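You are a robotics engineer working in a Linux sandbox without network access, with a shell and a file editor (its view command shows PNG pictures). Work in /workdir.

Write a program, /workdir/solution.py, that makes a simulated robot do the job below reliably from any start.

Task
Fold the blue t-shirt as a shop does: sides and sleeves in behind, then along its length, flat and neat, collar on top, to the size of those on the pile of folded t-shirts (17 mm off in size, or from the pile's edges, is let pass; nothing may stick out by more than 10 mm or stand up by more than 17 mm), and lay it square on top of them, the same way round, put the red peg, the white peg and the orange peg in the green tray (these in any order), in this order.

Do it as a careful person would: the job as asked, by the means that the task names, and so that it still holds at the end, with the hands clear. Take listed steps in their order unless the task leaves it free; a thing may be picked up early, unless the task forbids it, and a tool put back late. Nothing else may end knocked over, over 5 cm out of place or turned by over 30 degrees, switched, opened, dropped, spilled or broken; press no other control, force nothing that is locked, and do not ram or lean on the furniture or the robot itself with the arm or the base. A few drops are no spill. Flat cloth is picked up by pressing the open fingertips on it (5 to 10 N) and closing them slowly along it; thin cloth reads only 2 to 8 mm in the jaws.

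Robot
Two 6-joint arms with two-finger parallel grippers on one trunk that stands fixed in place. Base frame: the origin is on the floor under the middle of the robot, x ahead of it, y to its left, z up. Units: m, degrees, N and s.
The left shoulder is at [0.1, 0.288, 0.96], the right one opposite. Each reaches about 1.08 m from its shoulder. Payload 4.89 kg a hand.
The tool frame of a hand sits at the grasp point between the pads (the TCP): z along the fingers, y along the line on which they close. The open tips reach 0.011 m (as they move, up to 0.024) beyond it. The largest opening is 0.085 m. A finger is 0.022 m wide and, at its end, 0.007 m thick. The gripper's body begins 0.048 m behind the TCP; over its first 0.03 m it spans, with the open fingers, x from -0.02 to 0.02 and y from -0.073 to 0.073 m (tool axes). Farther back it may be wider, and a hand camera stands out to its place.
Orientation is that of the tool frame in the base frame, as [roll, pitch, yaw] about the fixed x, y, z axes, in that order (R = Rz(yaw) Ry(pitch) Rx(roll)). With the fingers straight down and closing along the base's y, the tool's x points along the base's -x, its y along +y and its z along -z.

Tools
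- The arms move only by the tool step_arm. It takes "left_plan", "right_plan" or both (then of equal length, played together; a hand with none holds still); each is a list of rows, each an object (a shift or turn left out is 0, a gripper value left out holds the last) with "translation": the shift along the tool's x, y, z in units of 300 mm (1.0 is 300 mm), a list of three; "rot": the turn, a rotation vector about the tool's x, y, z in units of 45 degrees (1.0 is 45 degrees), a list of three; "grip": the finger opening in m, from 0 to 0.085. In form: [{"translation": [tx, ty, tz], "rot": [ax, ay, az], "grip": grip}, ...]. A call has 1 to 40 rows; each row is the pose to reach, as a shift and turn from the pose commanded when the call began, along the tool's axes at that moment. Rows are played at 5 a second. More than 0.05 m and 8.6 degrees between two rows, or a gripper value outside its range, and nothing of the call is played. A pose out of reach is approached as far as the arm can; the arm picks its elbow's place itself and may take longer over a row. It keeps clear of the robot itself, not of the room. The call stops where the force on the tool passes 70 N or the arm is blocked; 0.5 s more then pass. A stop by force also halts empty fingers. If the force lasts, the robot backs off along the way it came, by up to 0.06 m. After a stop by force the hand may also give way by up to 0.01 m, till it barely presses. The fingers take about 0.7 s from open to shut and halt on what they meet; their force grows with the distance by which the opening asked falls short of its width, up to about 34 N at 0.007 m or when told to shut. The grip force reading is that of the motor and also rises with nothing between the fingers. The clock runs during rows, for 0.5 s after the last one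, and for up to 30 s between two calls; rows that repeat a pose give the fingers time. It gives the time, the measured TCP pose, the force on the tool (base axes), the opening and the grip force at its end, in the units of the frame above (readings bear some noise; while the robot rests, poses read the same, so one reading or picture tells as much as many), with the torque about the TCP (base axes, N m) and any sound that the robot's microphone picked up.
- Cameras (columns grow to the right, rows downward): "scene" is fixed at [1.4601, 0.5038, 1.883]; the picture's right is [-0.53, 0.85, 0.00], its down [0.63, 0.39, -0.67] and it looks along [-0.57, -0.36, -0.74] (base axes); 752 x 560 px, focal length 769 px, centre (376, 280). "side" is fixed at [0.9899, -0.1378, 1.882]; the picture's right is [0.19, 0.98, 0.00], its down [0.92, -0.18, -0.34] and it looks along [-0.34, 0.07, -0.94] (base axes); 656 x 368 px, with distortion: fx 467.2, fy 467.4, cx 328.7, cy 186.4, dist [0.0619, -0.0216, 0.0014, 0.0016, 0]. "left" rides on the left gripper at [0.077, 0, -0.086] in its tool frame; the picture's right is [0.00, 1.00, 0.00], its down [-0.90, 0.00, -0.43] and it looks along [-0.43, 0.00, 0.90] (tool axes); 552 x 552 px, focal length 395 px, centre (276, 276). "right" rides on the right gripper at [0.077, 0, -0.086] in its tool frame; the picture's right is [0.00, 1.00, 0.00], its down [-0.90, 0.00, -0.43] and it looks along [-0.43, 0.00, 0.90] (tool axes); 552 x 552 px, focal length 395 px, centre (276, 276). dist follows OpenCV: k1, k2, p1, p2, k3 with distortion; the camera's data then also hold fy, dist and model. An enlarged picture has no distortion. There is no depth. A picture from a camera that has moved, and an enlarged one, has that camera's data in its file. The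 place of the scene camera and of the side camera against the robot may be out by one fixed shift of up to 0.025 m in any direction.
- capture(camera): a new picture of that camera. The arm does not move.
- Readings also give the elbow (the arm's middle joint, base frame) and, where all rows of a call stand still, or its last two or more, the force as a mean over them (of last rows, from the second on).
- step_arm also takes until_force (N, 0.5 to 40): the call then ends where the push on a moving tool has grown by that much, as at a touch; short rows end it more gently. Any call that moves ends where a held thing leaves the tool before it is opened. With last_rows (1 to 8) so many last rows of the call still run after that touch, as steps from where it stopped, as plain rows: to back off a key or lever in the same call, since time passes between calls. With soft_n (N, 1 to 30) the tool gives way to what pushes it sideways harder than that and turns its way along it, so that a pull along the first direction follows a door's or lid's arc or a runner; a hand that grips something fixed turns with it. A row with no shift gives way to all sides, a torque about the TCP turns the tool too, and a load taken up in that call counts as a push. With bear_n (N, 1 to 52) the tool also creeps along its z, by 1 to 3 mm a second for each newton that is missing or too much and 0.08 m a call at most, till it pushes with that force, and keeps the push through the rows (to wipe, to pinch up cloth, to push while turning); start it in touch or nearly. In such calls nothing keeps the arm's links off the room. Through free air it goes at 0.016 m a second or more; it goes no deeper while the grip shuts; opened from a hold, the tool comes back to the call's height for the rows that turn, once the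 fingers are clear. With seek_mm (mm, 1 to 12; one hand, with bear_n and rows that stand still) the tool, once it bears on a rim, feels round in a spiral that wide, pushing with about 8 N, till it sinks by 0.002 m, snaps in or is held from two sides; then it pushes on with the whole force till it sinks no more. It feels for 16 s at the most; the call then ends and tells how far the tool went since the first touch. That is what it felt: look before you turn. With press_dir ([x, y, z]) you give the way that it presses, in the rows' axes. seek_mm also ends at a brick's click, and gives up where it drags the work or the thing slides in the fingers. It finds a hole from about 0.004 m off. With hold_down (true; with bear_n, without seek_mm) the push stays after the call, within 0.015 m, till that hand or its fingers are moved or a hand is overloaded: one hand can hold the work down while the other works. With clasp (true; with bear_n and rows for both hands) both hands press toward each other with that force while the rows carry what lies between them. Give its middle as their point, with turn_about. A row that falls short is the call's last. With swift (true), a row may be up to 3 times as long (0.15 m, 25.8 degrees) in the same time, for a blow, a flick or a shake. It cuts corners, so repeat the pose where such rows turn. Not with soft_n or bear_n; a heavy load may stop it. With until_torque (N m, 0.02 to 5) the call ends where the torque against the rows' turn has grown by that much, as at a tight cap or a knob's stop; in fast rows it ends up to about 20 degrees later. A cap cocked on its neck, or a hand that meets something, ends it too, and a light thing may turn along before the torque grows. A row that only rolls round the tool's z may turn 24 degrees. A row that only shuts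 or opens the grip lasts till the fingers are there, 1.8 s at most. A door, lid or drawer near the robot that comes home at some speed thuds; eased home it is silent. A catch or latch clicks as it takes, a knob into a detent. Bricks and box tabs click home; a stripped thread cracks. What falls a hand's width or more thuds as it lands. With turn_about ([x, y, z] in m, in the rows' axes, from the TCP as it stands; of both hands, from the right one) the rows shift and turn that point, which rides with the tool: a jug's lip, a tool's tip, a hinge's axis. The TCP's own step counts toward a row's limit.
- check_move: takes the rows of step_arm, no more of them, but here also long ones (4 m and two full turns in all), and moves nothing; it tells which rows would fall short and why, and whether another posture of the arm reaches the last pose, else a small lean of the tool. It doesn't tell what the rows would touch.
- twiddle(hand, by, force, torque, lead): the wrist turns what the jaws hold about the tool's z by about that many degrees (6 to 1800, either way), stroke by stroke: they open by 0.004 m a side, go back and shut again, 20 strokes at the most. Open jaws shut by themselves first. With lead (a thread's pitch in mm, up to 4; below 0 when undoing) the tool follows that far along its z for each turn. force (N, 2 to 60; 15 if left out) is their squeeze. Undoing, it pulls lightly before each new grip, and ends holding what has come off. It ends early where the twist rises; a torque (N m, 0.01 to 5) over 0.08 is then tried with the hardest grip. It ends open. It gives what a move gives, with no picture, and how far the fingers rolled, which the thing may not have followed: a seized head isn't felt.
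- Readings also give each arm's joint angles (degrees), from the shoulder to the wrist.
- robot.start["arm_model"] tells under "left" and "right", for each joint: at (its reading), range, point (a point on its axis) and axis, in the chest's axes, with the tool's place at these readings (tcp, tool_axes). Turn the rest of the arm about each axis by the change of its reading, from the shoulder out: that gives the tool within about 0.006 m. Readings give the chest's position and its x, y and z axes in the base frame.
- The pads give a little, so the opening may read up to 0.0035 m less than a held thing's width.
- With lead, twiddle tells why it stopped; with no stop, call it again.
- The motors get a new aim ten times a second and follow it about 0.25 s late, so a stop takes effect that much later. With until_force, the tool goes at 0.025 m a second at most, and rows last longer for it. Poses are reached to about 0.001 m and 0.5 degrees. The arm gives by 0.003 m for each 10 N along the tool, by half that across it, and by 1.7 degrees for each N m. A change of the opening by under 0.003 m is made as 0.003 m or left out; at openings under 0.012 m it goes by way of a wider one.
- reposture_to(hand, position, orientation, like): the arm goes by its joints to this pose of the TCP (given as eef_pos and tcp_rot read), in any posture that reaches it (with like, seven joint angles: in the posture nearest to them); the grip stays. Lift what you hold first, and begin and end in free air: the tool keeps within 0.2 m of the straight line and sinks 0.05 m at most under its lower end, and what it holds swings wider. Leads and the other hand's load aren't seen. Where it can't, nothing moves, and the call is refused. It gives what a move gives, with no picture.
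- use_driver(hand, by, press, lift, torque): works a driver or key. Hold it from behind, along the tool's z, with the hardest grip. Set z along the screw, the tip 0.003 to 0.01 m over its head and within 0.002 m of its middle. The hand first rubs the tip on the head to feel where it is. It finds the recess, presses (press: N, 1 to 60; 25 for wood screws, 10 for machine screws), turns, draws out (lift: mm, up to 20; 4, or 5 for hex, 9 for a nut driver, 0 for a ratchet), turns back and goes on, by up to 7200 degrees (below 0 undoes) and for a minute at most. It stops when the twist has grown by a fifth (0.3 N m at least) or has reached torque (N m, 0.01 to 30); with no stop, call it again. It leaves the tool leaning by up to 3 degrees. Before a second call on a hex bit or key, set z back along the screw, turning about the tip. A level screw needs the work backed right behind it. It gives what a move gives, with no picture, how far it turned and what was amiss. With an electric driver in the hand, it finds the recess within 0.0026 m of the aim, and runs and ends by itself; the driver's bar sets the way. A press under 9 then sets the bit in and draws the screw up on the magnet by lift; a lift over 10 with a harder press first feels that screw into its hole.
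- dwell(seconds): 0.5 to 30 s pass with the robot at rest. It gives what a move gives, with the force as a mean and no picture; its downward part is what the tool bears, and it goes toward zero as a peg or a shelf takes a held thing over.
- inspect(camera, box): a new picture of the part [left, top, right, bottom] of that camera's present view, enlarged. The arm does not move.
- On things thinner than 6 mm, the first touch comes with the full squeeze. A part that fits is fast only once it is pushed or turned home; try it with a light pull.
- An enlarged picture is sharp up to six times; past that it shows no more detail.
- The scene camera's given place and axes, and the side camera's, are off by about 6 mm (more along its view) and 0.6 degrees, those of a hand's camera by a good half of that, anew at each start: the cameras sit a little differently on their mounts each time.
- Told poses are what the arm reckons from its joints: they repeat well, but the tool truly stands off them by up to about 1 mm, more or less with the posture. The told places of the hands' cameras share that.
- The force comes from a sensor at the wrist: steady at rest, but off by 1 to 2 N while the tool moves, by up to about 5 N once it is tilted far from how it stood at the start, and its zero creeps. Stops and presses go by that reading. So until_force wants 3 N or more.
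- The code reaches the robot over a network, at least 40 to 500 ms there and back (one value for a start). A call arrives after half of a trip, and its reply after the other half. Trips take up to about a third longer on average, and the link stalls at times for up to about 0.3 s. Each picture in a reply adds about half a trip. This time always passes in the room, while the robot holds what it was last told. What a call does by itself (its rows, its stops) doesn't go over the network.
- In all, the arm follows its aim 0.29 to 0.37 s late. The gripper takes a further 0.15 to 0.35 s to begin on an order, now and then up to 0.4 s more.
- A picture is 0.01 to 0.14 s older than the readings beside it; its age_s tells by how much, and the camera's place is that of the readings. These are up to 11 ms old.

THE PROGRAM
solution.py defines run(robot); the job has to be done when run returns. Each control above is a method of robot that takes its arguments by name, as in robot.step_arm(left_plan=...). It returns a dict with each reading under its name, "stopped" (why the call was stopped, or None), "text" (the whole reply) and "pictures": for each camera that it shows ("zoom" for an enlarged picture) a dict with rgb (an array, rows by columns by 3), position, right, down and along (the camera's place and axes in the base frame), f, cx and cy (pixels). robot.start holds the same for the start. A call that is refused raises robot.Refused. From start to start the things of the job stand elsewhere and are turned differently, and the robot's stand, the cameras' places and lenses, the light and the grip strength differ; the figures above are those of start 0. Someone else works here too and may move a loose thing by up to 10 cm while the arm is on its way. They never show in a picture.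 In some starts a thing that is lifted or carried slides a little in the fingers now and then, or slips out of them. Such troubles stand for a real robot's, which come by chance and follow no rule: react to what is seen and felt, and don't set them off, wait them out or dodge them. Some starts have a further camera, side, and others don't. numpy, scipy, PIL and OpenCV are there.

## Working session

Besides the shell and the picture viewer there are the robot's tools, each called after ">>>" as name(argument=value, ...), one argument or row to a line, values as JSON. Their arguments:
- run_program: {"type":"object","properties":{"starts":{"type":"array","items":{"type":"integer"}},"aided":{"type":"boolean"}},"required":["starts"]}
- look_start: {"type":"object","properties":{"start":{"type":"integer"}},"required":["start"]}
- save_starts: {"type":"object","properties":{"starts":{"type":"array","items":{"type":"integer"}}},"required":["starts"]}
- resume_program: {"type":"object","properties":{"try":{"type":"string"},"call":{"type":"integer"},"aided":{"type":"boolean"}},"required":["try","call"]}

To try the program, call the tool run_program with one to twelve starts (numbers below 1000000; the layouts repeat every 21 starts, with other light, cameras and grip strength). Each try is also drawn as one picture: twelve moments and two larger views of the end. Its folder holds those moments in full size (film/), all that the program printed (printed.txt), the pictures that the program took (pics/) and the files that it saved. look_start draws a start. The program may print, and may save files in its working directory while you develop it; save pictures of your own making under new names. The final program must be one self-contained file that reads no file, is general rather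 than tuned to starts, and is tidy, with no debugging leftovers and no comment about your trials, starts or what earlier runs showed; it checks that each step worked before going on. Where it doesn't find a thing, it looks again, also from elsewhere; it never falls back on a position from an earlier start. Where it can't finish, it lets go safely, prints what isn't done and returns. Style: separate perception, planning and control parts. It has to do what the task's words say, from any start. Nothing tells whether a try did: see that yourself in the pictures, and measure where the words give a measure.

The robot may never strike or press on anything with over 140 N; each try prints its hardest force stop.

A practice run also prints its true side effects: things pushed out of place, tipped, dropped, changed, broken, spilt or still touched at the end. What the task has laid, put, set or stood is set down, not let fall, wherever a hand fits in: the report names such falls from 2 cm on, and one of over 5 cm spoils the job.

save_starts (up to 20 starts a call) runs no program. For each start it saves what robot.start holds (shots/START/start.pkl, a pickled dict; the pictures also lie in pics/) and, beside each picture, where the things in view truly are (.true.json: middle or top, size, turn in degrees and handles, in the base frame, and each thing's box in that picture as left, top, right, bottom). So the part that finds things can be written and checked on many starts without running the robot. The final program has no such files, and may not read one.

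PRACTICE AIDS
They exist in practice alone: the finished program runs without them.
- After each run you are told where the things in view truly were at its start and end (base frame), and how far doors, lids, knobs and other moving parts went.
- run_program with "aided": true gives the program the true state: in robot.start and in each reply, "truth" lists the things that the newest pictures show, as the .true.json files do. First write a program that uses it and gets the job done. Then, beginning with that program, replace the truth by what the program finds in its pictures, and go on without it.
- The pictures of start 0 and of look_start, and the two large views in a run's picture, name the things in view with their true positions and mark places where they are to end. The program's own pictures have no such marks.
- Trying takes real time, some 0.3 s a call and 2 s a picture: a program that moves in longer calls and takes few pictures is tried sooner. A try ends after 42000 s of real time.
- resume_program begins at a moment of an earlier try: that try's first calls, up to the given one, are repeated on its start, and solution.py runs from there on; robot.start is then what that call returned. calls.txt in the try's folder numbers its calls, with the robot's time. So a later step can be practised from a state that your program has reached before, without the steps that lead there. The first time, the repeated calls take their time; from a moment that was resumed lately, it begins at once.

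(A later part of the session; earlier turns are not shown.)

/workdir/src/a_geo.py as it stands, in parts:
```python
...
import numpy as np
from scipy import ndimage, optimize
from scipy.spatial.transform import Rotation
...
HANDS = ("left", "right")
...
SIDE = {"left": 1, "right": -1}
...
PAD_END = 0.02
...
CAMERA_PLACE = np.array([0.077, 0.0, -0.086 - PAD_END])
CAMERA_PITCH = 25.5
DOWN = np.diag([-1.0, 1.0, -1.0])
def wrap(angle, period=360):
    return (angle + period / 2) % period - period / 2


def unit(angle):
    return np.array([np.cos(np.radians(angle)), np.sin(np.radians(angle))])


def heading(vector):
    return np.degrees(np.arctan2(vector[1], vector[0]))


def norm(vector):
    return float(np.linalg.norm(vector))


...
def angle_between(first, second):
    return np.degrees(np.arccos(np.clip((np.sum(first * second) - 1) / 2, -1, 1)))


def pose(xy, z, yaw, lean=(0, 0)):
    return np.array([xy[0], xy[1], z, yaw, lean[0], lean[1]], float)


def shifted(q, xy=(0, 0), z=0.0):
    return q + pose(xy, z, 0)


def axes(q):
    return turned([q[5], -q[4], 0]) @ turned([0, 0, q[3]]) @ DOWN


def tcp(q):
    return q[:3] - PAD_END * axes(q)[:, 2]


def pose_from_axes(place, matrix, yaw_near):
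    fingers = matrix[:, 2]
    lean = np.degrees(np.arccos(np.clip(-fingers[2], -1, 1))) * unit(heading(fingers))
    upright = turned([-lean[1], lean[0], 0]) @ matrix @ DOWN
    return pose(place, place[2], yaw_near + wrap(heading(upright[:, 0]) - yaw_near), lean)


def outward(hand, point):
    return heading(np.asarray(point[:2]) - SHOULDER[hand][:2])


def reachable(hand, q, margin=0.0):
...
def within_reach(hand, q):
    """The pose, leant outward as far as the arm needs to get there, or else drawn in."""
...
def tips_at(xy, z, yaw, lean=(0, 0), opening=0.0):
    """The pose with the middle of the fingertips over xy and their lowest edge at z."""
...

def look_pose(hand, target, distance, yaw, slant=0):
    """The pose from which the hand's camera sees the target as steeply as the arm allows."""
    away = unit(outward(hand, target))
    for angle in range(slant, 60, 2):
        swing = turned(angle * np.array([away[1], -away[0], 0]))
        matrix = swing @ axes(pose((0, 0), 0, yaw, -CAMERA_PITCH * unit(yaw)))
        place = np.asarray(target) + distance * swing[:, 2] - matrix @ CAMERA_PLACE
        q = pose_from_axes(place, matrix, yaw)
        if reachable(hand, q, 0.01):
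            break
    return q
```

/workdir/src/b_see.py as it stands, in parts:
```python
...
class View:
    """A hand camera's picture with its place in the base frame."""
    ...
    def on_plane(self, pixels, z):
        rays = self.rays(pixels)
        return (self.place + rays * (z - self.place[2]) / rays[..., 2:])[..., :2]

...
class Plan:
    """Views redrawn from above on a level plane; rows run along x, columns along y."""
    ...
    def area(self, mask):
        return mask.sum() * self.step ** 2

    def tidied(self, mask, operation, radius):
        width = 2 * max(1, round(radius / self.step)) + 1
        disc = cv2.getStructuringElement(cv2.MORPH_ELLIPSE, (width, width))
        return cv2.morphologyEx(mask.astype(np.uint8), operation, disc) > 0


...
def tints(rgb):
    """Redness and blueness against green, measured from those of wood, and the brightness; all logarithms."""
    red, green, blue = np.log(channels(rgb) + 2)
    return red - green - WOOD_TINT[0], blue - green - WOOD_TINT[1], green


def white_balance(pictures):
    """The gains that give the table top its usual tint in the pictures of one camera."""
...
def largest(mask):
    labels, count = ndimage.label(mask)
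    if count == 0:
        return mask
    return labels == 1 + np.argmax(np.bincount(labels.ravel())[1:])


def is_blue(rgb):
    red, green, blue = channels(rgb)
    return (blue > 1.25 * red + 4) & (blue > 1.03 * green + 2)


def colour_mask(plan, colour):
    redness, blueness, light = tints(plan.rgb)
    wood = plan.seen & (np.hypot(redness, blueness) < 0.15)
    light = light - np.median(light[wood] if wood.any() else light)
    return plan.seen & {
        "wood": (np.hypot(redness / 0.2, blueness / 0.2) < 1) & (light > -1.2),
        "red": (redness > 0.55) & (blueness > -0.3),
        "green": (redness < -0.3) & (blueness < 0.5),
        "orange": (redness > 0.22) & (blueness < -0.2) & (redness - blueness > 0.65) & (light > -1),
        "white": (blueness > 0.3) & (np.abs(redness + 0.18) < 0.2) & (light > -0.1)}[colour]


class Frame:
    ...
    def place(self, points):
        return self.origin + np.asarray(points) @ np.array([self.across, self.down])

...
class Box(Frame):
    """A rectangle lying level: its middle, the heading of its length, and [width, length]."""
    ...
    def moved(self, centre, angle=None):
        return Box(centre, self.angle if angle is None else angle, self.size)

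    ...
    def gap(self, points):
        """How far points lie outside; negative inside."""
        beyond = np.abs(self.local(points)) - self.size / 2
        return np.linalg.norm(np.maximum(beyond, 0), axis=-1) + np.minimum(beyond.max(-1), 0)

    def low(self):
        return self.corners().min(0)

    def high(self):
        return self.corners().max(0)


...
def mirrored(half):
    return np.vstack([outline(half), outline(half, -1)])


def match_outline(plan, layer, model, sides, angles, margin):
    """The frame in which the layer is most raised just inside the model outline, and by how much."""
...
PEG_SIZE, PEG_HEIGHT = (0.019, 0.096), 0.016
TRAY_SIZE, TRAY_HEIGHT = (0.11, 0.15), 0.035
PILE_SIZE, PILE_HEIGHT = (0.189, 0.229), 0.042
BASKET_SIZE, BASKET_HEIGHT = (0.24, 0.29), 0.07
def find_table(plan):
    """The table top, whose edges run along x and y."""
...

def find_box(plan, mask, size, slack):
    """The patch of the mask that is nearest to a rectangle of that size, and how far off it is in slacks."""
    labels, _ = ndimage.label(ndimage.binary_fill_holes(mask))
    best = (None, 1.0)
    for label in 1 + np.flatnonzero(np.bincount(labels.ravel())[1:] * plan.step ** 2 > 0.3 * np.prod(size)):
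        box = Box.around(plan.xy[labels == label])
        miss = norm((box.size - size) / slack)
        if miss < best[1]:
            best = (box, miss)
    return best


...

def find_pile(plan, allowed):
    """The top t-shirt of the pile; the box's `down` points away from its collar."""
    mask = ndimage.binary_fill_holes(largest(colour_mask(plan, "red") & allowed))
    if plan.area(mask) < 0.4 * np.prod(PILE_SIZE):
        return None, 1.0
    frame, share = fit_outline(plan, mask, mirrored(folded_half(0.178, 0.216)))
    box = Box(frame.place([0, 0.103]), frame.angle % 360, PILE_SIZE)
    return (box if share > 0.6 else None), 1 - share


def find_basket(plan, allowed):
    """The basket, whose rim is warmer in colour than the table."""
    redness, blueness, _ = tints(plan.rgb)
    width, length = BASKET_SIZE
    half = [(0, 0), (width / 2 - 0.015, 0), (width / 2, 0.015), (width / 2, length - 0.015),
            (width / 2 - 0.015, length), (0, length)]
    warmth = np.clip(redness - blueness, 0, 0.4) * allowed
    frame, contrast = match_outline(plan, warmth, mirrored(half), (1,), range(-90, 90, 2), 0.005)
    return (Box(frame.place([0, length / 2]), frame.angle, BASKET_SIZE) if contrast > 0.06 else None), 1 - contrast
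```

```bash
cd /workdir; python - <<'EOF'
s=open('src/b_see.py').read()
s=s.replace('''"wood": (np.hypot(redness / 0.2, blueness / 0.2) < 1) & (light > -1.2),''','''"wood": (np.abs(redness) < 0.15) & (redness + blueness < 0.14) & (blueness > -0.4) & (light > -1.2),''')
s=s[:s.index('def find_basket')]+'''def find_basket(plan, allowed):
    """The basket, which is redder and rougher than the table."""
    redness, _, light = tints(plan.rgb)
    blur = 0.003 / plan.step
    roughness = ndimage.gaussian_filter(np.abs(light - ndimage.gaussian_filter(light, blur)), blur)
    wicker = (np.clip(redness, 0, 0.15) + np.clip(3 * roughness, 0, 0.15)) * allowed
    width, length = BASKET_SIZE
    half = [(0, 0), (width / 2 - 0.015, 0), (width / 2, 0.015), (width / 2, length - 0.015),
            (width / 2 - 0.015, length), (0, length)]
    frame, contrast = match_outline(plan, wicker, mirrored(half), (1,), range(-90, 90, 2), 0.006)
    return (Box(frame.place([0, length / 2]), frame.angle, BASKET_SIZE) if contrast > 0.07 else None), 1 - contrast
'''
s=s.replace('''def find_pile(plan, allowed):
    """The top t-shirt of the pile; the box's `down` points away from its collar."""
    mask = ndimage.binary_fill_holes(largest(colour_mask(plan, "red") & allowed))''','''def find_pile(plan, allowed, topped=False):
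    """The pile, with or without the blue t-shirt on it; the box's `down` points away from the collar."""
    mask = (colour_mask(plan, "red") | topped & is_blue(plan.rgb)) & allowed
    mask = ndimage.binary_fill_holes(largest(plan.tidied(mask, cv2.MORPH_CLOSE, 0.004)))''')
s=s.replace('''def find_box(plan''','''def find_patch(plan, mask):
    """The middle of the mask's largest patch, or None if it is no more than a speck."""
    mask = largest(plan.tidied(plan.tidied(mask, cv2.MORPH_OPEN, 0.004), cv2.MORPH_CLOSE, 0.02))
    return plan.xy[mask].mean(0) if plan.area(mask) > 0.006 else None


def find_box(plan''')
open('src/b_see.py','w').write(s)
s=open('src/a_geo.py').read()
s=s.replace('CAMERA_PITCH = 25.5','SIGHT_PITCH = 12').replace('CAMERA_PITCH','SIGHT_PITCH').replace('''    """The pose from which the hand's camera sees the target as steeply as the arm allows."""''','''    """The pose from which the camera sees the target clear of the fingers, as steeply as the arm allows."""''').replace('yaw, slant=0):','yaw):').replace('range(slant, 60, 2)','range(0, 60, 2)')
open('src/a_geo.py','w').write(s)
EOF
cat > src/c_plan.py <<'EOF'


# ---------------------------------------------------------------------------
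# Planning
# ---------------------------------------------------------------------------

OPEN = 0.085


class Trouble(Exception):
    """A step did not work."""


def rest_pose(hand):
    return pose([0.48, 0.55 * SIDE[hand]], 1.05, 20 * SIDE[hand])


def level_pose(hand, xy, z, yaw, opening, least=0):
    """Both fingertips on one level, leaning along the yaw as little as the reach allows; None if out of reach."""
    sign = np.sign(least) or np.sign(unit(yaw) @ unit(outward(hand, xy)))
    for tilt in range(abs(least), 27 if sign > 0 else 37, 2):
        q = tips_at(xy, z, yaw, sign * tilt * unit(yaw), opening)
        if reachable(hand, q, 0.004) and reachable(hand, shifted(q, z=0.03), 0.001):
            return q
    return None


def transfer_poses(hand, start, goal, z, opening):
    """Upright poses that take a rod from one box to another, with the least roll of the wrist; None if too far."""
    yaws = [outward(hand, box.origin) + wrap(box.angle - outward(hand, box.origin), 180) for box in (start, goal)]
    poses = [tips_at(box.origin, z, yaw, opening=opening) for box, yaw in zip((start, goal), yaws)]
    return poses if all(reachable(hand, shifted(q, z=0.07), 0.004) and reachable(hand, q, 0.004) for q in poses) else None


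def blended(boxes, spacing=0.04):
    """Boxes at short steps along a route of boxes."""
    route = [boxes[0]]
    for goal in boxes[1:]:
        start = route[-1]
        way, turn = goal.origin - start.origin, wrap(goal.angle - start.angle)
        count = int(max(norm(way) / spacing, abs(turn) / 10)) + 1
        route += [start.moved(start.origin + way * k / count, start.angle + turn * k / count)
                  for k in range(1, count + 1)]
    return route


def drag_poses(hand, boxes, z, yaw):
    """Poses of open fingertips that ride on the middle of a box along its route; None if out of reach."""
    route = blended(boxes)
    poses = [level_pose(hand, box.origin, z, yaw + box.angle - route[0].angle, OPEN) for box in route]
    return None if any(q is None for q in poses) else poses


def push_poses(hand, start, goal, direction, reach, z, lean, lead=0.025):
    """Poses of open fingertips that steer a box to its goal by a face `reach` behind its middle; None if too far.

    The box moves the way it is pushed, `direction` from its own heading, so its route is a smooth curve.
    """
    length = norm(goal.origin - start.origin)
    first, last = (length * unit(box.angle + direction) for box in (start, goal))
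    shares = np.linspace(0, 1, int(length / 0.03) + 3)
    curve = interpolate.CubicHermiteSpline([0, 1], [start.origin, goal.origin], [first, last])
    steps = [(curve(0) - lead * first / length, heading(first))]
    steps += [(curve(share), heading(first) + wrap(heading(curve(share, 1)) - heading(first))) for share in shares]
    flip = 180 * round((outward(hand, start.origin) - (steps[0][1] + steps[-1][1]) / 2) / 180)
    sign = 1 if flip % 360 == 0 else -1
    poses = [level_pose(hand, middle - (reach + 0.011) * unit(angle), z, angle + flip, OPEN, sign * lean)
             for middle, angle in steps]
    return None if any(q is None for q in poses) else poses
EOF
sed -i 's/from scipy import ndimage, optimize/from scipy import interpolate, ndimage, optimize/' src/a_geo.py
cat > src/d_arm.py <<'EOF'


# ---------------------------------------------------------------------------
# Control
# ---------------------------------------------------------------------------

CREEP, SLOW, STEADY, QUICK = (0.005, 2), (0.02, 5), (0.045, 8), (0.09, 20)
ARM_GIVE = 0.0003


class Arms:
    """Both arms with their cameras, moved through waypoints; a pace is the most metres and degrees in a row."""

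    def __init__(self, robot):
        self.robot, self.reply = robot, robot.start
        self.q = {hand: self.measured(hand, outward(hand, robot.start[hand + "_eef_pos"])) for hand in HANDS}
        self.gains = {hand: 1.0 for hand in HANDS}

    def measured(self, hand, yaw_near):
        matrix = Rotation.from_euler("xyz", self.reply[hand + "_tcp_rot"], degrees=True).as_matrix()
        return pose_from_axes(self.reply[hand + "_eef_pos"] + PAD_END * matrix[:, 2], matrix, yaw_near)

    def opening(self, hand):
        return self.reply[hand + "_gripper_width"]

    def force(self, hand):
        return np.array(self.reply[hand + "_wrist_force"])

    def picture(self, hand):
        return self.robot.capture(camera=hand)["pictures"][hand]

    def look(self, hand):
        return View(self.picture(hand), self.gains[hand])

    def play(self, tracks, grip=None, **options):
        """Plays one pose a row for each hand; tells whether the rows ran to their end."""
        for first in range(0, len(next(iter(tracks.values()))), 40):
            rows = {hand: track[first:first + 40] for hand, track in tracks.items()}
            plans = {hand + "_plan": self.plan(hand, rows[hand], (grip or {}).get(hand)) for hand in rows}
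            try:
                self.reply = self.robot.step_arm(**plans, **options)
            except self.robot.Refused as refusal:
                raise Trouble(f"a move was refused: {refusal}") from refusal
            reached = {hand: self.measured(hand, (rows[hand][-1][3] + self.q[hand][3]) / 2) for hand in rows}
            complete = not self.reply["stopped"] and all(
                norm(q[:3] - rows[hand][-1][:3]) < 0.02 and angle_between(axes(q), axes(rows[hand][-1])) < 6
                for hand, q in reached.items())
            for hand in rows:
                self.q[hand] = np.array(rows[hand][-1]) if complete and "bear_n" not in options else reached[hand]
            if not complete:
                return False
        return True

    def plan(self, hand, track, opening):
        start, matrix = tcp(self.q[hand]), axes(self.q[hand])
        return [{"translation": (matrix.T @ (tcp(q) - start) / 0.3).tolist(),
                 "rot": (Rotation.from_matrix(matrix.T @ axes(q)).as_rotvec(degrees=True) / 45).tolist(),
                 **({} if opening is None else {"grip": float(opening)})} for q in track]

    def move(self, ways, pace=QUICK, grip=None, gentle=False, rest=0, **options):
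        """Moves each named hand through its waypoints, all in step; tells whether they got there."""
        tracks, cost = {}, 1e-4
        for hand, way in ways.items():
            corners = np.vstack([self.q[hand], way])
            where = np.linspace(0, len(corners) - 1, 10 * len(corners) - 9)
            dense = np.stack([np.interp(where, np.arange(len(corners)), column) for column in corners.T], 1)
            track = np.array([dense[0]] + [within_reach(hand, q) for q in dense[1:]])
            matrices = [axes(q) for q in track]
            turns = [angle_between(*pair) for pair in zip(matrices[:-1], matrices[1:])]
            steps = np.linalg.norm(np.diff([tcp(q) for q in track], axis=0), axis=1)
            tracks[hand], cost = track, np.maximum(cost, np.maximum(steps / pace[0], np.array(turns) / pace[1]))
        progress = np.r_[0, np.cumsum(cost)]
        count = int(np.ceil(progress[-1] * (1.7 if gentle else 1)))
        share = np.arange(1, count + 1) / count
        if gentle:
            share -= 0.7 * np.sin(2 * np.pi * share) / (2 * np.pi)
        share = np.r_[share, np.ones(rest)] * progress[-1]
        if pace[0] > STEADY[0]:
            options["swift"] = True
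        return self.play({hand: np.stack([np.interp(share, progress, column) for column in track.T], 1)
                          for hand, track in tracks.items()}, grip, **options)

    def travel(self, goals, clear, grip=None, pace=QUICK):
        """Goes to the goals by way of the height `clear` or above."""
        ways = {hand: [shifted(q, z=max(clear - q[2], 0)) for q in (self.q[hand], goal)] + [goal]
                for hand, goal in goals.items()}
        if not self.move(ways, pace, grip):
            raise Trouble(f"an arm was stopped on its way: {self.reply['stopped']}")

    def grip(self, openings):
        self.play({hand: [self.q[hand]] for hand in openings}, openings)

    def lower(self, goals, force=10):
        """Goes slowly to the goals; tells whether nothing was in the way."""
        return self.move(goals, SLOW, until_force=force)

    def lift(self, hands, height, grip=None):
        self.move({hand: shifted(self.q[hand], z=height) for hand in hands}, STEADY, grip)

    def feel_height(self, hand, depth):
        """Lowers the hand till it touches; gives the height of its pose at the first touch."""
        free = self.force(hand)[2]
        if self.move({hand: shifted(self.q[hand], z=-depth)}, (0.003, 2), until_force=4):
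            raise Trouble("no surface was felt")
        return self.measured(hand, 0)[2] + 0.3 * ARM_GIVE * (self.force(hand)[2] - free)
EOF
cat > src/e_table.py <<'EOF'


# ---------------------------------------------------------------------------
# The job: the table and its rigid things
# ---------------------------------------------------------------------------

PEG_COLOURS = ("red", "white", "orange")
USUAL_TABLE_HEIGHT = 0.74


class Table:
    """What stands on the table, and the moves that shift it."""

    def __init__(self, arms):
        self.arms, self.z = arms, USUAL_TABLE_HEIGHT
        pictures = self.scan(0.72)
        arms.gains = {hand: white_balance(pictures[hand]) for hand in HANDS}
        views = [View(picture, arms.gains[hand]) for hand in HANDS for picture in pictures[hand]]
        self.top = find_table(self.overview(views))
        self.edge = self.top.low()[0]
        self.tray = self.search(views, find_tray, TRAY_HEIGHT)
        self.pegs = {colour: self.search(views, find_peg, PEG_HEIGHT, colour) for colour in PEG_COLOURS}
        plan = self.overview(views)
        allowed = self.top.gap(plan.xy) < 0
        self.shirt = find_patch(plan, is_blue(plan.rgb) & allowed)
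        self.basket = self.locate("the basket", self.shirt, find_basket, BASKET_HEIGHT)
        self.pile = self.locate("the pile", find_patch(plan, colour_mask(plan, "red") & allowed), find_pile, PILE_HEIGHT)

    def scan(self, x):
        pictures = {hand: [] for hand in HANDS}
        for y in (0.4, 0.0, -0.4):
            self.arms.travel({hand: pose([x, y + 0.4 * SIDE[hand]], 1.2, 0, (-10, 0)) for hand in HANDS}, 1.0,
                             dict.fromkeys(HANDS, OPEN))
            for hand in HANDS:
                self.arms.robot.tag = 'scan'  #dev
                pictures[hand].append(self.arms.picture(hand))
        return pictures

    def overview(self, views):
        return Plan(views, (0.93, 0), self.z, np.array([0.5, 1.3]), 0.003)

    def search(self, views, finder, height, *details):
        """The best find in any of the views."""
        z = self.z + height - 0.004
        plans = [Plan([view], view.on_plane(view.centre, z), z, 0.45) for view in views]
        return min((finder(plan, self.top.gap(plan.xy) < 0, *details) for plan in plans), key=lambda found: found[1])[0]

    def nearer_hand(self, xy):
        return "left" if xy[1] > 0 else "right"

    def send(self, goals, grip=None):
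        """Sends the named hands to their goals over the table; a hand without one makes room."""
        self.arms.travel({hand: goals.get(hand, rest_pose(hand)) for hand in HANDS}, self.z + 0.16, grip)

    def view(self, hand, xy, z, distance, yaw=0):
        self.send({hand: look_pose(hand, [*xy, z], distance, yaw)}, {hand: OPEN})
        return self.arms.look(hand)

    def locate(self, name, xy, finder, height, *details, hand=None, distance=0.42):
        """Finds a thing where it is expected, or else from farther off and from other sides."""
        z, hand = self.z + height - 0.004, hand or self.nearer_hand(xy)
        self.arms.robot.tag = name.replace(' ', '_')  #dev
        for farther, yaw, half in ((0, 0, 0.26), (0.12, 50, 0.36), (0.12, -50, 0.36)):
            plan = Plan([self.view(hand, xy, z, distance + farther, yaw)], xy, z, half, 0.0015)
            box = finder(plan, self.top.gap(plan.xy) < 0, *details)[0]
            if box:
                log('   found', name, box.origin, round(box.angle, 1))  #dev
                return box
        raise Trouble(f"{name} was not found")

    def free_spot(self, wanted):
        """The place near the wanted one that is clear of everything."""
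        spots = np.array([[self.edge + x, wanted + y] for x in (0.08, 0.14) for y in np.arange(-0.3, 0.31, 0.03)])
        room = np.min([box.gap(spots) for box in (self.tray, self.pile, self.basket, *self.pegs.values())], axis=0)
        room = np.minimum(room, -self.top.gap(spots) + 0.04)
        return spots[np.argmax(np.minimum(room, 0.11) - 0.05 * np.abs(spots[:, 1] - wanted))]

    def feel_top(self):
        spot = self.free_spot(0.0)
        hand = self.nearer_hand(spot)
        start = tips_at(spot, self.z + 0.04, 0, opening=0.04)
        self.send({hand: start}, {hand: 0.04})
        self.z += 0.04 + self.arms.feel_height(hand, 0.08) - start[2]
        log('table z', self.z, hand)  #dev

    def see_peg(self, colour, hand):
        self.pegs[colour] = self.locate(f"the {colour} peg", self.pegs[colour].origin, find_peg, PEG_HEIGHT, colour,
                                        hand=hand, distance=0.28)
        return self.pegs[colour]

    def move_peg(self, colour, goal, floor=0.0):
        """Takes a peg to its goal, by way of a place that both hands reach if need be."""
        for _ in range(6):
            hand = next(hand for hand in ("right", "left")
                        if hand == "left" or transfer_poses(hand, self.pegs[colour], goal, self.z, 0.04))
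            peg = self.see_peg(colour, hand)
            if norm(peg.origin - goal.origin) < 0.02:
                return
            direct = transfer_poses(hand, peg, goal, self.z + 0.003, 0.04)
            poses = direct or transfer_poses(hand, peg, peg.moved(self.free_spot(0.0), 0), self.z + 0.003, 0.04)
            if poses and self.carry_peg(hand, poses[0], shifted(poses[1], z=floor if direct else 0)):
                self.pegs[colour] = peg.moved(poses[1][:2], poses[1][3])
        raise Trouble(f"the {colour} peg could not be moved")

    def carry_peg(self, hand, start, goal):
        arms = self.arms
        self.send({hand: shifted(start, z=0.035)}, {hand: 0.04})
        if arms.lower({hand: start}):
            arms.grip({hand: 0.012})
            arms.lift([hand], 0.045)
            if arms.opening(hand) > 0.0145:
                arms.move({hand: [shifted(start, z=0.045), np.r_[goal[:2], start[2] + 0.045, goal[3:]]]}, STEADY)
                arms.lower({hand: shifted(goal, z=-0.002)}, 4)
                arms.grip({hand: 0.026})
                arms.lift([hand], 0.05)
                return True
        arms.lift([hand], 0.03)
        return False

    def see_pile(self, topped=False):
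        self.pile = self.locate("the pile", self.pile.origin, find_pile, PILE_HEIGHT + 0.01 * topped, topped,
                                hand="right", distance=0.36)
        return self.pile

    def drag(self, hand, boxes, height, force):
        """Presses the open fingertips on a flat thing and slides it along a route."""
        middle = (outward(hand, boxes[0].origin) - wrap(boxes[-1].angle - boxes[0].angle) / 2)
        options = (drag_poses(hand, boxes, self.z + height, middle + turn) for turn in (0, 20, -20, 40, -40))
        poses = next((poses for poses in options if poses), None)
        if not poses:
            raise Trouble("a thing lies out of reach")
        self.send({hand: shifted(poses[0], z=0.03)}, {hand: OPEN})
        self.arms.move({hand: shifted(poses[0], z=-0.02)}, SLOW, until_force=3)
        sunk = self.arms.q[hand][2] - poses[0][2]
        self.arms.move({hand: [shifted(q, z=sunk) for q in [poses[0]] + poses]}, SLOW, bear_n=force)
        self.arms.lift([hand], 0.04)

    def push(self, start, goal, direction, height, lean=0, inside=False):
        """Pushes a box by one face with the open fingertips."""
        reach = abs(start.size @ [np.sin(np.radians(direction)), np.cos(np.radians(direction))]) / 2
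        reach = -(reach - 0.014) if inside else reach
        for hand in sorted(HANDS, key=lambda hand: -SIDE[hand] * (start.origin[1] + goal.origin[1])):
            poses = push_poses(hand, start, goal, direction, reach, self.z + height, lean)
            if poses:
                break
        else:
            raise Trouble("a thing lies out of reach")
        self.send({hand: np.r_[poses[0][:2], self.z + 0.09, poses[0][3:]]}, {hand: OPEN})
        if self.arms.lower({hand: poses[0]}):
            self.arms.move({hand: poses[1:]}, SLOW)
            self.arms.move({hand: shifted(poses[-1], -0.012 * unit(goal.angle + direction))}, SLOW)
        self.arms.lift([hand], 0.08)
EOF
cat > dev/z_dev.py <<'EOF'


import time, json
np.set_printoptions(precision=3,suppress=True,linewidth=200)
_log=None
def log(*a):
    global _log
    if _log is None: _log=open('log.txt','w')
    print(*a,file=_log,flush=True)
class Spy:
    """logs calls and saves pictures (development only)"""
    def __init__(s,r):
        s.r=r; s.start=r.start; s.n=0; s.t0=time.time(); s.clock=r.start['clock']; s.Refused=r.Refused; s.tag='v'
        s.truth={t['name']:t for t in r.start.get('truth',[])}
    def step_arm(s,**kw):
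        t=time.time(); r=s.r.step_arm(**kw); s.n+=1
        txt=''
        for h in HANDS:
            if h+'_plan' in kw:
                n=len(kw[h+'_plan']); M=Rotation.from_euler("xyz",r[h+"_tcp_rot"],degrees=True).as_matrix(); q=pose_from_axes(r[h+'_eef_pos']+PAD_END*M[:,2],M,0)
                if norm(q[:3]-rest_pose(h)[:3])>0.01: txt+=f" | {h[0]} {q[:3]} {np.round(q[3:]).astype(int)} F{np.round(r[h+'_wrist_force'],1)} w{r[h+'_gripper_width']}"
        log(f"#{s.n} t{r['clock']:.0f}+{r['clock']-s.clock:.1f} {n}r R{time.time()-s.t0:.0f}{txt} {(r['stopped'] or '')[:110]} {r.get('sound') or ''}")
        s.clock=r['clock']; return r
    def capture(s,camera):
        r=s.r.capture(camera=camera); s.n+=1
        s.truth.update({t['name']:t for t in r.get('truth',[])})
        t={t['name']:t for t in r.get('truth',[])}.get('blue t-shirt'); p=r['pictures'][camera]
        log(f'#{s.n} PIC',camera,s.tag,*(('own',t['own_corners'],'neck',t['neck'],'top',t['top_z']) if t and s.tag[:3] not in ('the','sca') else ()))
        name=f'v{s.n:03d}_{s.tag}'
        cv2.imwrite(name+'.png',p['rgb'][...,::-1])
        json.dump({k:np.asarray(v).tolist() for k,v in p.items() if k!='rgb'}|{'truth':t,'all':r.get('truth'),'gains':np.asarray(s.arms.gains.get(camera,1.0)).tolist()},open(name+'.json','w'))
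        return r
    def __getattr__(s,k): return getattr(s.r,k)
def snap(a,tag,cam='scene'):
    a.robot.tag=tag; a.robot.capture(cam)
def spied(robot):
    s=Spy(robot); s.arms=Arms(s); return s.arms
def true(a,*names):
    log('   TRUE',*[(n,a.robot.truth[n]['centre'],a.robot.truth[n]['yaw']) for n in names if n in a.robot.truth])
EOF
cat > dev/x1.py <<'EOF'
def run(robot):
    a=spied(robot); t=Table(a); t.feel_top(); P=('folded red t-shirt','folded white t-shirt')
    k=int(abs(t.pile.origin[0])*1000)%3; force=(5,9,14)[k]; log('force',force)
    try:
        for i,c in enumerate(PEG_COLOURS):
            t.move_peg(c,Box([t.edge+0.1,t.tray.low()[1]-0.045-0.05*i],0,PEG_SIZE))
        home=t.see_pile(); true(a,*P)
        y=max(-0.15,t.tray.high()[1]+0.13); x=max(home.origin[0],t.tray.high()[0]+0.16)
        route=[home,home.moved([x,home.origin[1]+0.02]),home.moved([t.tray.high()[0]+0.16,y],180),home.moved([t.edge+0.14,y],180)]
        t.drag('right',route,PILE_HEIGHT,force); p=t.see_pile(); true(a,*P); log('wanted',route[-1].origin)
        x1=np.clip(home.origin[0],t.tray.high()[0]+0.16,0.93)
        t.push(p,p.moved([x1,p.origin[1]],180),180,0.003,10); p=t.see_pile(); true(a,*P); log('wanted',x1)
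        g=p.moved([x1,home.origin[1]],180+np.clip(wrap(home.angle-180),-15,20))
        t.push(p,g,90,0.003,10); p=t.see_pile(); true(a,*P); log('wanted',g.origin,g.angle,'home',home.origin,home.angle)
        for i,c in enumerate(PEG_COLOURS):
            t.move_peg(c,t.tray.moved(t.tray.place([0.029*(i-1),0])),0.004)
        true(a,*[c+' peg' for c in PEG_COLOURS])
    except Trouble as e: print('trouble',e)
EOF
cat > build.sh <<'EOF'
#!/bin/bash
# build.sh dev/xN.py
cd /workdir; cat src/*.py dev/z_dev.py "$@" > solution.py; python -m py_compile solution.py
EOF
chmod +x build.sh; ./build.sh dev/x1.py; python dev/t_scene.py "(1,2)" | cut -c1-60 | head -20
```

```text
0 [ 0.06 -0.12] [ 0.1  -0.12] [-3. -1.  2.  2.] 4/0/0.03 6/-
1 [ 0.06 -0.1 ] [ 0.06 -0.04] [ 4.  4.  0. -2.] 4/0/0.15 Non
2 [-0.05  0.06] [-0.08  0.13] [ 3.  4. -7.  7.] 2/0/0.03 1/1
3 [ 0.07 -0.14] [ 0.12 -0.14] [ 3. -2.  2.  1.] 3/0/0.09 4/1
4 [0.01 0.07] [0.04 0.02] [-2. -4. -2.  0.] 7/0/0.08 4/2/0.0
5 [ 0.02 -0.05] [-0.   -0.02] [ 4. -1. 10. -1.] 6/0/0.03 7/-
6 [-0.01 -0.01] [ 0.05 -0.05] [-2.  1. -5.  2.] 2/0/0.09 9/-
7 [ 0.03 -0.04] [-0.  0.] [-3.  3.  2.  1.] 2/0/0.03 None 7/
8 [-0.09  0.07] [-0.07  0.06] [-2. -1. -5.  8.] 5/0/0.08 9/-
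9 [0.02 0.01] [-0.06  0.1 ] [-5. -1.  0. -2.] 3/0/0.10 4/-0/
10 [ 0.07 -0.14] [ 0.02 -0.1 ] [-5.  2. -5.  3.] 2/0/0.09 6/
11 [ 0.04 -0.05] [ 0.01 -0.01] [-1. -4.  4.  6.] 6/0/0.03 5/
12 [ 0.07 -0.13] [ 0.07 -0.11] [-2.  7. -5.  4.] 2/0/0.08 3/
13 [ 0.04 -0.13] [ 0.   -0.07] [-5. -4. 10. -6.] 3/0/0.03 2/
14 [ 0.01 -0.  ] [ 0.09 -0.02] [ 1.  1. -2.  4.] 4/0/0.20 4/
15 [ 0.04 -0.04] [0.04 0.02] [-2.  1.  0.  5.] 3/0/0.08 3/-0
16 [0.02 0.  ] [0.01 0.04] [4. 6. 0. 6.] 4/0/0.08 14/-178/0.
17 [ 0.11 -0.13] [ 0.09 -0.06] [ 1.  3. -5.  6.] 2/0/0.08 5/
18 [ 0.01 -0.04] [ 0.03 -0.02] [-5. -1.  0.  5.] 2/0/0.03 3/
19 [ 0.07 -0.13] [ 0.1  -0.11] [4. 2. 0. 0.] 6/0/0.09 4/-2/0
```

>>> run_program(
  starts=[0,4,13,16,6,9],
  aided=true,
)

```text
start 0: the program ran to its end; ended at 174 s after 83 calls; force stops 0; side effects: tee pile was pushed out of place; picture: runs/016_start0/film.png
truly, at the start (base frame, m): blue t-shirt middle [0.955, 0.29, 0.775], its own corners (two of the hem, then the upper outer ends) [[1.0, 0.264, 0.747], [0.935, 0.277, 0.747], [0.867, 0.279, 0.747], [1.024, 0.32, 0.747]], the middle of its top edge [0.902, 0.311, 0.768], 20% lying open; red peg middle [0.733, 0.391, 0.748], turned -5.0 degrees; peg dish top [0.73, -0.54, 0.744], turned -90.0 degrees; white peg middle [0.71, 0.256, 0.748], turned -8.0 degrees; orange peg middle [0.808, 0.061, 0.748], turned 2.0 degrees
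truly, at the end (base frame, m): blue t-shirt middle [0.955, 0.29, 0.775], its own corners (two of the hem, then the upper outer ends) [[1.0, 0.264, 0.747], [0.935, 0.277, 0.747], [0.867, 0.279, 0.747], [1.024, 0.32, 0.747]], the middle of its top edge [0.902, 0.311, 0.768], 20% lying open; red peg middle [0.731, -0.661, 0.748], turned 0.0 degrees; peg dish top [0.73, -0.54, 0.744], turned -90.0 degrees; white peg middle [0.729, -0.713, 0.748], turned 0.0 degrees; orange peg middle [0.731, -0.763, 0.748], turned 0.0 degrees; green tray middle [0.73, -0.54, 0.757], turned -90.0 degrees
trouble the pile was not found

start 4: the program ran to its end; ended at 168 s after 89 calls; force stops 0; side effects: none; picture: runs/016_start4/film.png
truly, at the start (base frame, m): blue t-shirt middle [0.905, 0.592, 0.775], its own corners (two of the hem, then the upper outer ends) [[0.952, 0.569, 0.747], [0.887, 0.578, 0.747], [0.819, 0.576, 0.747], [0.973, 0.625, 0.747]], the middle of its top edge [0.851, 0.609, 0.768], 21% lying open; red peg middle [0.693, 0.719, 0.748], turned 66.0 degrees; peg dish top [0.68, -0.19, 0.744], turned -90.0 degrees; white peg middle [0.665, 0.61, 0.748], turned 17.0 degrees; orange peg middle [0.707, 0.486, 0.748], turned -101.0 degrees; green tray middle [0.68, -0.19, 0.757], turned -90.0 degrees
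truly, at the end (base frame, m): blue t-shirt middle [0.906, 0.592, 0.775], its own corners (two of the hem, then the upper outer ends) [[0.952, 0.569, 0.747], [0.887, 0.578, 0.747], [0.819, 0.576, 0.747], [0.973, 0.625, 0.747]], the middle of its top edge [0.852, 0.61, 0.768], 21% lying open; red peg middle [0.678, -0.313, 0.748], turned 0.0 degrees; peg dish top [0.68, -0.19, 0.744], turned -90.0 degrees; white peg middle [0.678, -0.366, 0.748], turned 0.0 degrees; orange peg middle [0.707, 0.486, 0.748], turned -101.0 degrees; wicker basket middle [0.907, 0.586, 0.775], turned -3.0 degrees
trouble the orange peg could not be moved

start 13: the program ran to its end; ended at 196 s after 111 calls; force stops 0; side effects: red peg was let fall 2 cm into its place; picture: runs/016_start13/film.png
truly, at the start (base frame, m): blue t-shirt middle [0.901, 0.025, 0.775], its own corners (two of the hem, then the upper outer ends) [[0.947, 0.001, 0.747], [0.882, 0.011, 0.747], [0.814, 0.011, 0.747], [0.969, 0.057, 0.747]], the middle of its top edge [0.847, 0.044, 0.768], 20% lying open; red peg middle [0.694, 0.081, 0.748], turned 74.0 degrees; peg dish top [0.68, -0.79, 0.744], turned -90.0 degrees; white peg middle [0.667, -0.006, 0.748], turned -12.0 degrees; orange peg middle [0.679, -0.102, 0.748], turned 159.0 degrees; wicker basket middle [0.902, 0.019, 0.775], turned -4.0 degrees; green tray middle [0.68, -0.79, 0.757], turned -90.0 degrees
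truly, at the end (base frame, m): blue t-shirt middle [0.899, 0.049, 0.775], its own corners (two of the hem, then the upper outer ends) [[0.945, 0.025, 0.747], [0.88, 0.035, 0.747], [0.812, 0.035, 0.747], [0.967, 0.081, 0.747]], the middle of its top edge [0.844, 0.068, 0.766], 20% lying open; red peg middle [0.648, -0.792, 0.752], turned -92.0 degrees; peg dish top [0.68, -0.79, 0.744], turned -90.0 degrees; white peg middle [0.671, -0.794, 0.752], turned -91.0 degrees; orange peg middle [0.711, -0.792, 0.752], turned 90.0 degrees; green tray middle [0.68, -0.79, 0.757], turned -90.0 degrees; folded red t-shirt middle [0.883, -0.759, 0.771], turned -90.0 degrees; folded white t-shirt middle [0.888, -0.756, 0.75], turned -85.0 degrees

start 16: the program ran to its end; ended at 116 s after 63 calls; force stops 0; side effects: tee pile was pushed out of place; picture: runs/016_start16/film.png
truly, at the start (base frame, m): blue t-shirt middle [0.896, -0.003, 0.775], its own corners (two of the hem, then the upper outer ends) [[0.948, -0.011, 0.747], [0.883, -0.022, 0.747], [0.818, -0.044, 0.747], [0.951, 0.049, 0.747]], the middle of its top edge [0.839, -0.002, 0.768], 20% lying open; red peg middle [0.667, 0.075, 0.748], turned 26.0 degrees; peg dish top [0.68, -0.79, 0.744], turned -90.0 degrees; white peg middle [0.654, -0.018, 0.748], turned -30.0 degrees; orange peg middle [0.651, -0.157, 0.748], turned -72.0 degrees
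truly, at the end (base frame, m): blue t-shirt middle [0.913, 0.054, 0.774], its own corners (two of the hem, then the upper outer ends) [[0.962, 0.034, 0.747], [0.896, 0.039, 0.747], [0.828, 0.033, 0.747], [0.979, 0.092, 0.747]], the middle of its top edge [0.857, 0.069, 0.766], 20% lying open; red peg middle [0.679, -0.909, 0.748], turned 0.0 degrees; peg dish top [0.68, -0.79, 0.744], turned -90.0 degrees; white peg middle [0.681, -0.958, 0.748], turned 0.0 degrees; orange peg middle [0.681, -1.008, 0.748], turned -180.0 degrees; green tray middle [0.68, -0.79, 0.757], turned -90.0 degrees
trouble the pile was not found

start 6: the program ran to its end; ended at 142 s after 63 calls; force stops 0; side effects: tee pile was pushed out of place; picture: runs/016_start6/film.png
truly, at the start (base frame, m): blue t-shirt middle [0.907, 0.119, 0.775], its own corners (two of the hem, then the upper outer ends) [[0.958, 0.11, 0.747], [0.893, 0.1, 0.747], [0.829, 0.079, 0.747], [0.962, 0.17, 0.747]], the middle of its top edge [0.85, 0.12, 0.768], 20% lying open; red peg middle [0.654, 0.245, 0.748], turned 92.0 degrees; peg dish top [0.68, -0.69, 0.744], turned -90.0 degrees; white peg middle [0.65, 0.168, 0.748], turned -3.0 degrees; orange peg middle [0.64, 0.069, 0.748], turned 117.0 degrees; wicker basket middle [0.91, 0.114, 0.775], turned 13.0 degrees
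truly, at the end (base frame, m): blue t-shirt middle [0.907, 0.119, 0.775], its own corners (two of the hem, then the upper outer ends) [[0.958, 0.11, 0.747], [0.893, 0.1, 0.747], [0.829, 0.079, 0.747], [0.962, 0.17, 0.747]], the middle of its top edge [0.85, 0.12, 0.768], 20% lying open; red peg middle [0.686, -0.816, 0.748], turned 0.0 degrees; peg dish top [0.68, -0.69, 0.744], turned -90.0 degrees; white peg middle [0.68, -0.869, 0.748], turned 0.0 degrees; orange peg middle [0.683, -0.919, 0.748], turned 0.0 degrees; green tray middle [0.68, -0.69, 0.757], turned -90.0 degrees
trouble the pile was not found

start 9: the program ran to its end; ended at 158 s after 90 calls; force stops 0; side effects: tee pile was pushed out of place; picture: runs/016_start9/film.png
truly, at the start (base frame, m): blue t-shirt middle [0.905, 0.298, 0.775], its own corners (two of the hem, then the upper outer ends) [[0.95, 0.272, 0.747], [0.885, 0.285, 0.747], [0.817, 0.288, 0.747], [0.974, 0.327, 0.747]], the middle of its top edge [0.852, 0.319, 0.768], 20% lying open; red peg middle [0.675, 0.413, 0.748], turned -71.0 degrees; peg dish top [0.68, -0.49, 0.744], turned -90.0 degrees; white peg middle [0.664, 0.321, 0.748], turned 6.0 degrees; orange peg middle [0.662, 0.113, 0.748], turned -89.0 degrees; wicker basket middle [0.905, 0.292, 0.775], turned -7.0 degrees
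truly, at the end (base frame, m): blue t-shirt middle [0.905, 0.298, 0.775], its own corners (two of the hem, then the upper outer ends) [[0.95, 0.272, 0.747], [0.885, 0.285, 0.747], [0.817, 0.288, 0.747], [0.974, 0.327, 0.747]], the middle of its top edge [0.852, 0.319, 0.768], 20% lying open; red peg middle [0.676, -0.612, 0.748], turned 0.0 degrees; peg dish top [0.68, -0.49, 0.744], turned -90.0 degrees; white peg middle [0.675, -0.661, 0.748], turned 0.0 degrees; orange peg middle [0.676, -0.712, 0.748], turned 180.0 degrees; green tray middle [0.68, -0.49, 0.757], turned -90.0 degrees
trouble the pile was not found
```

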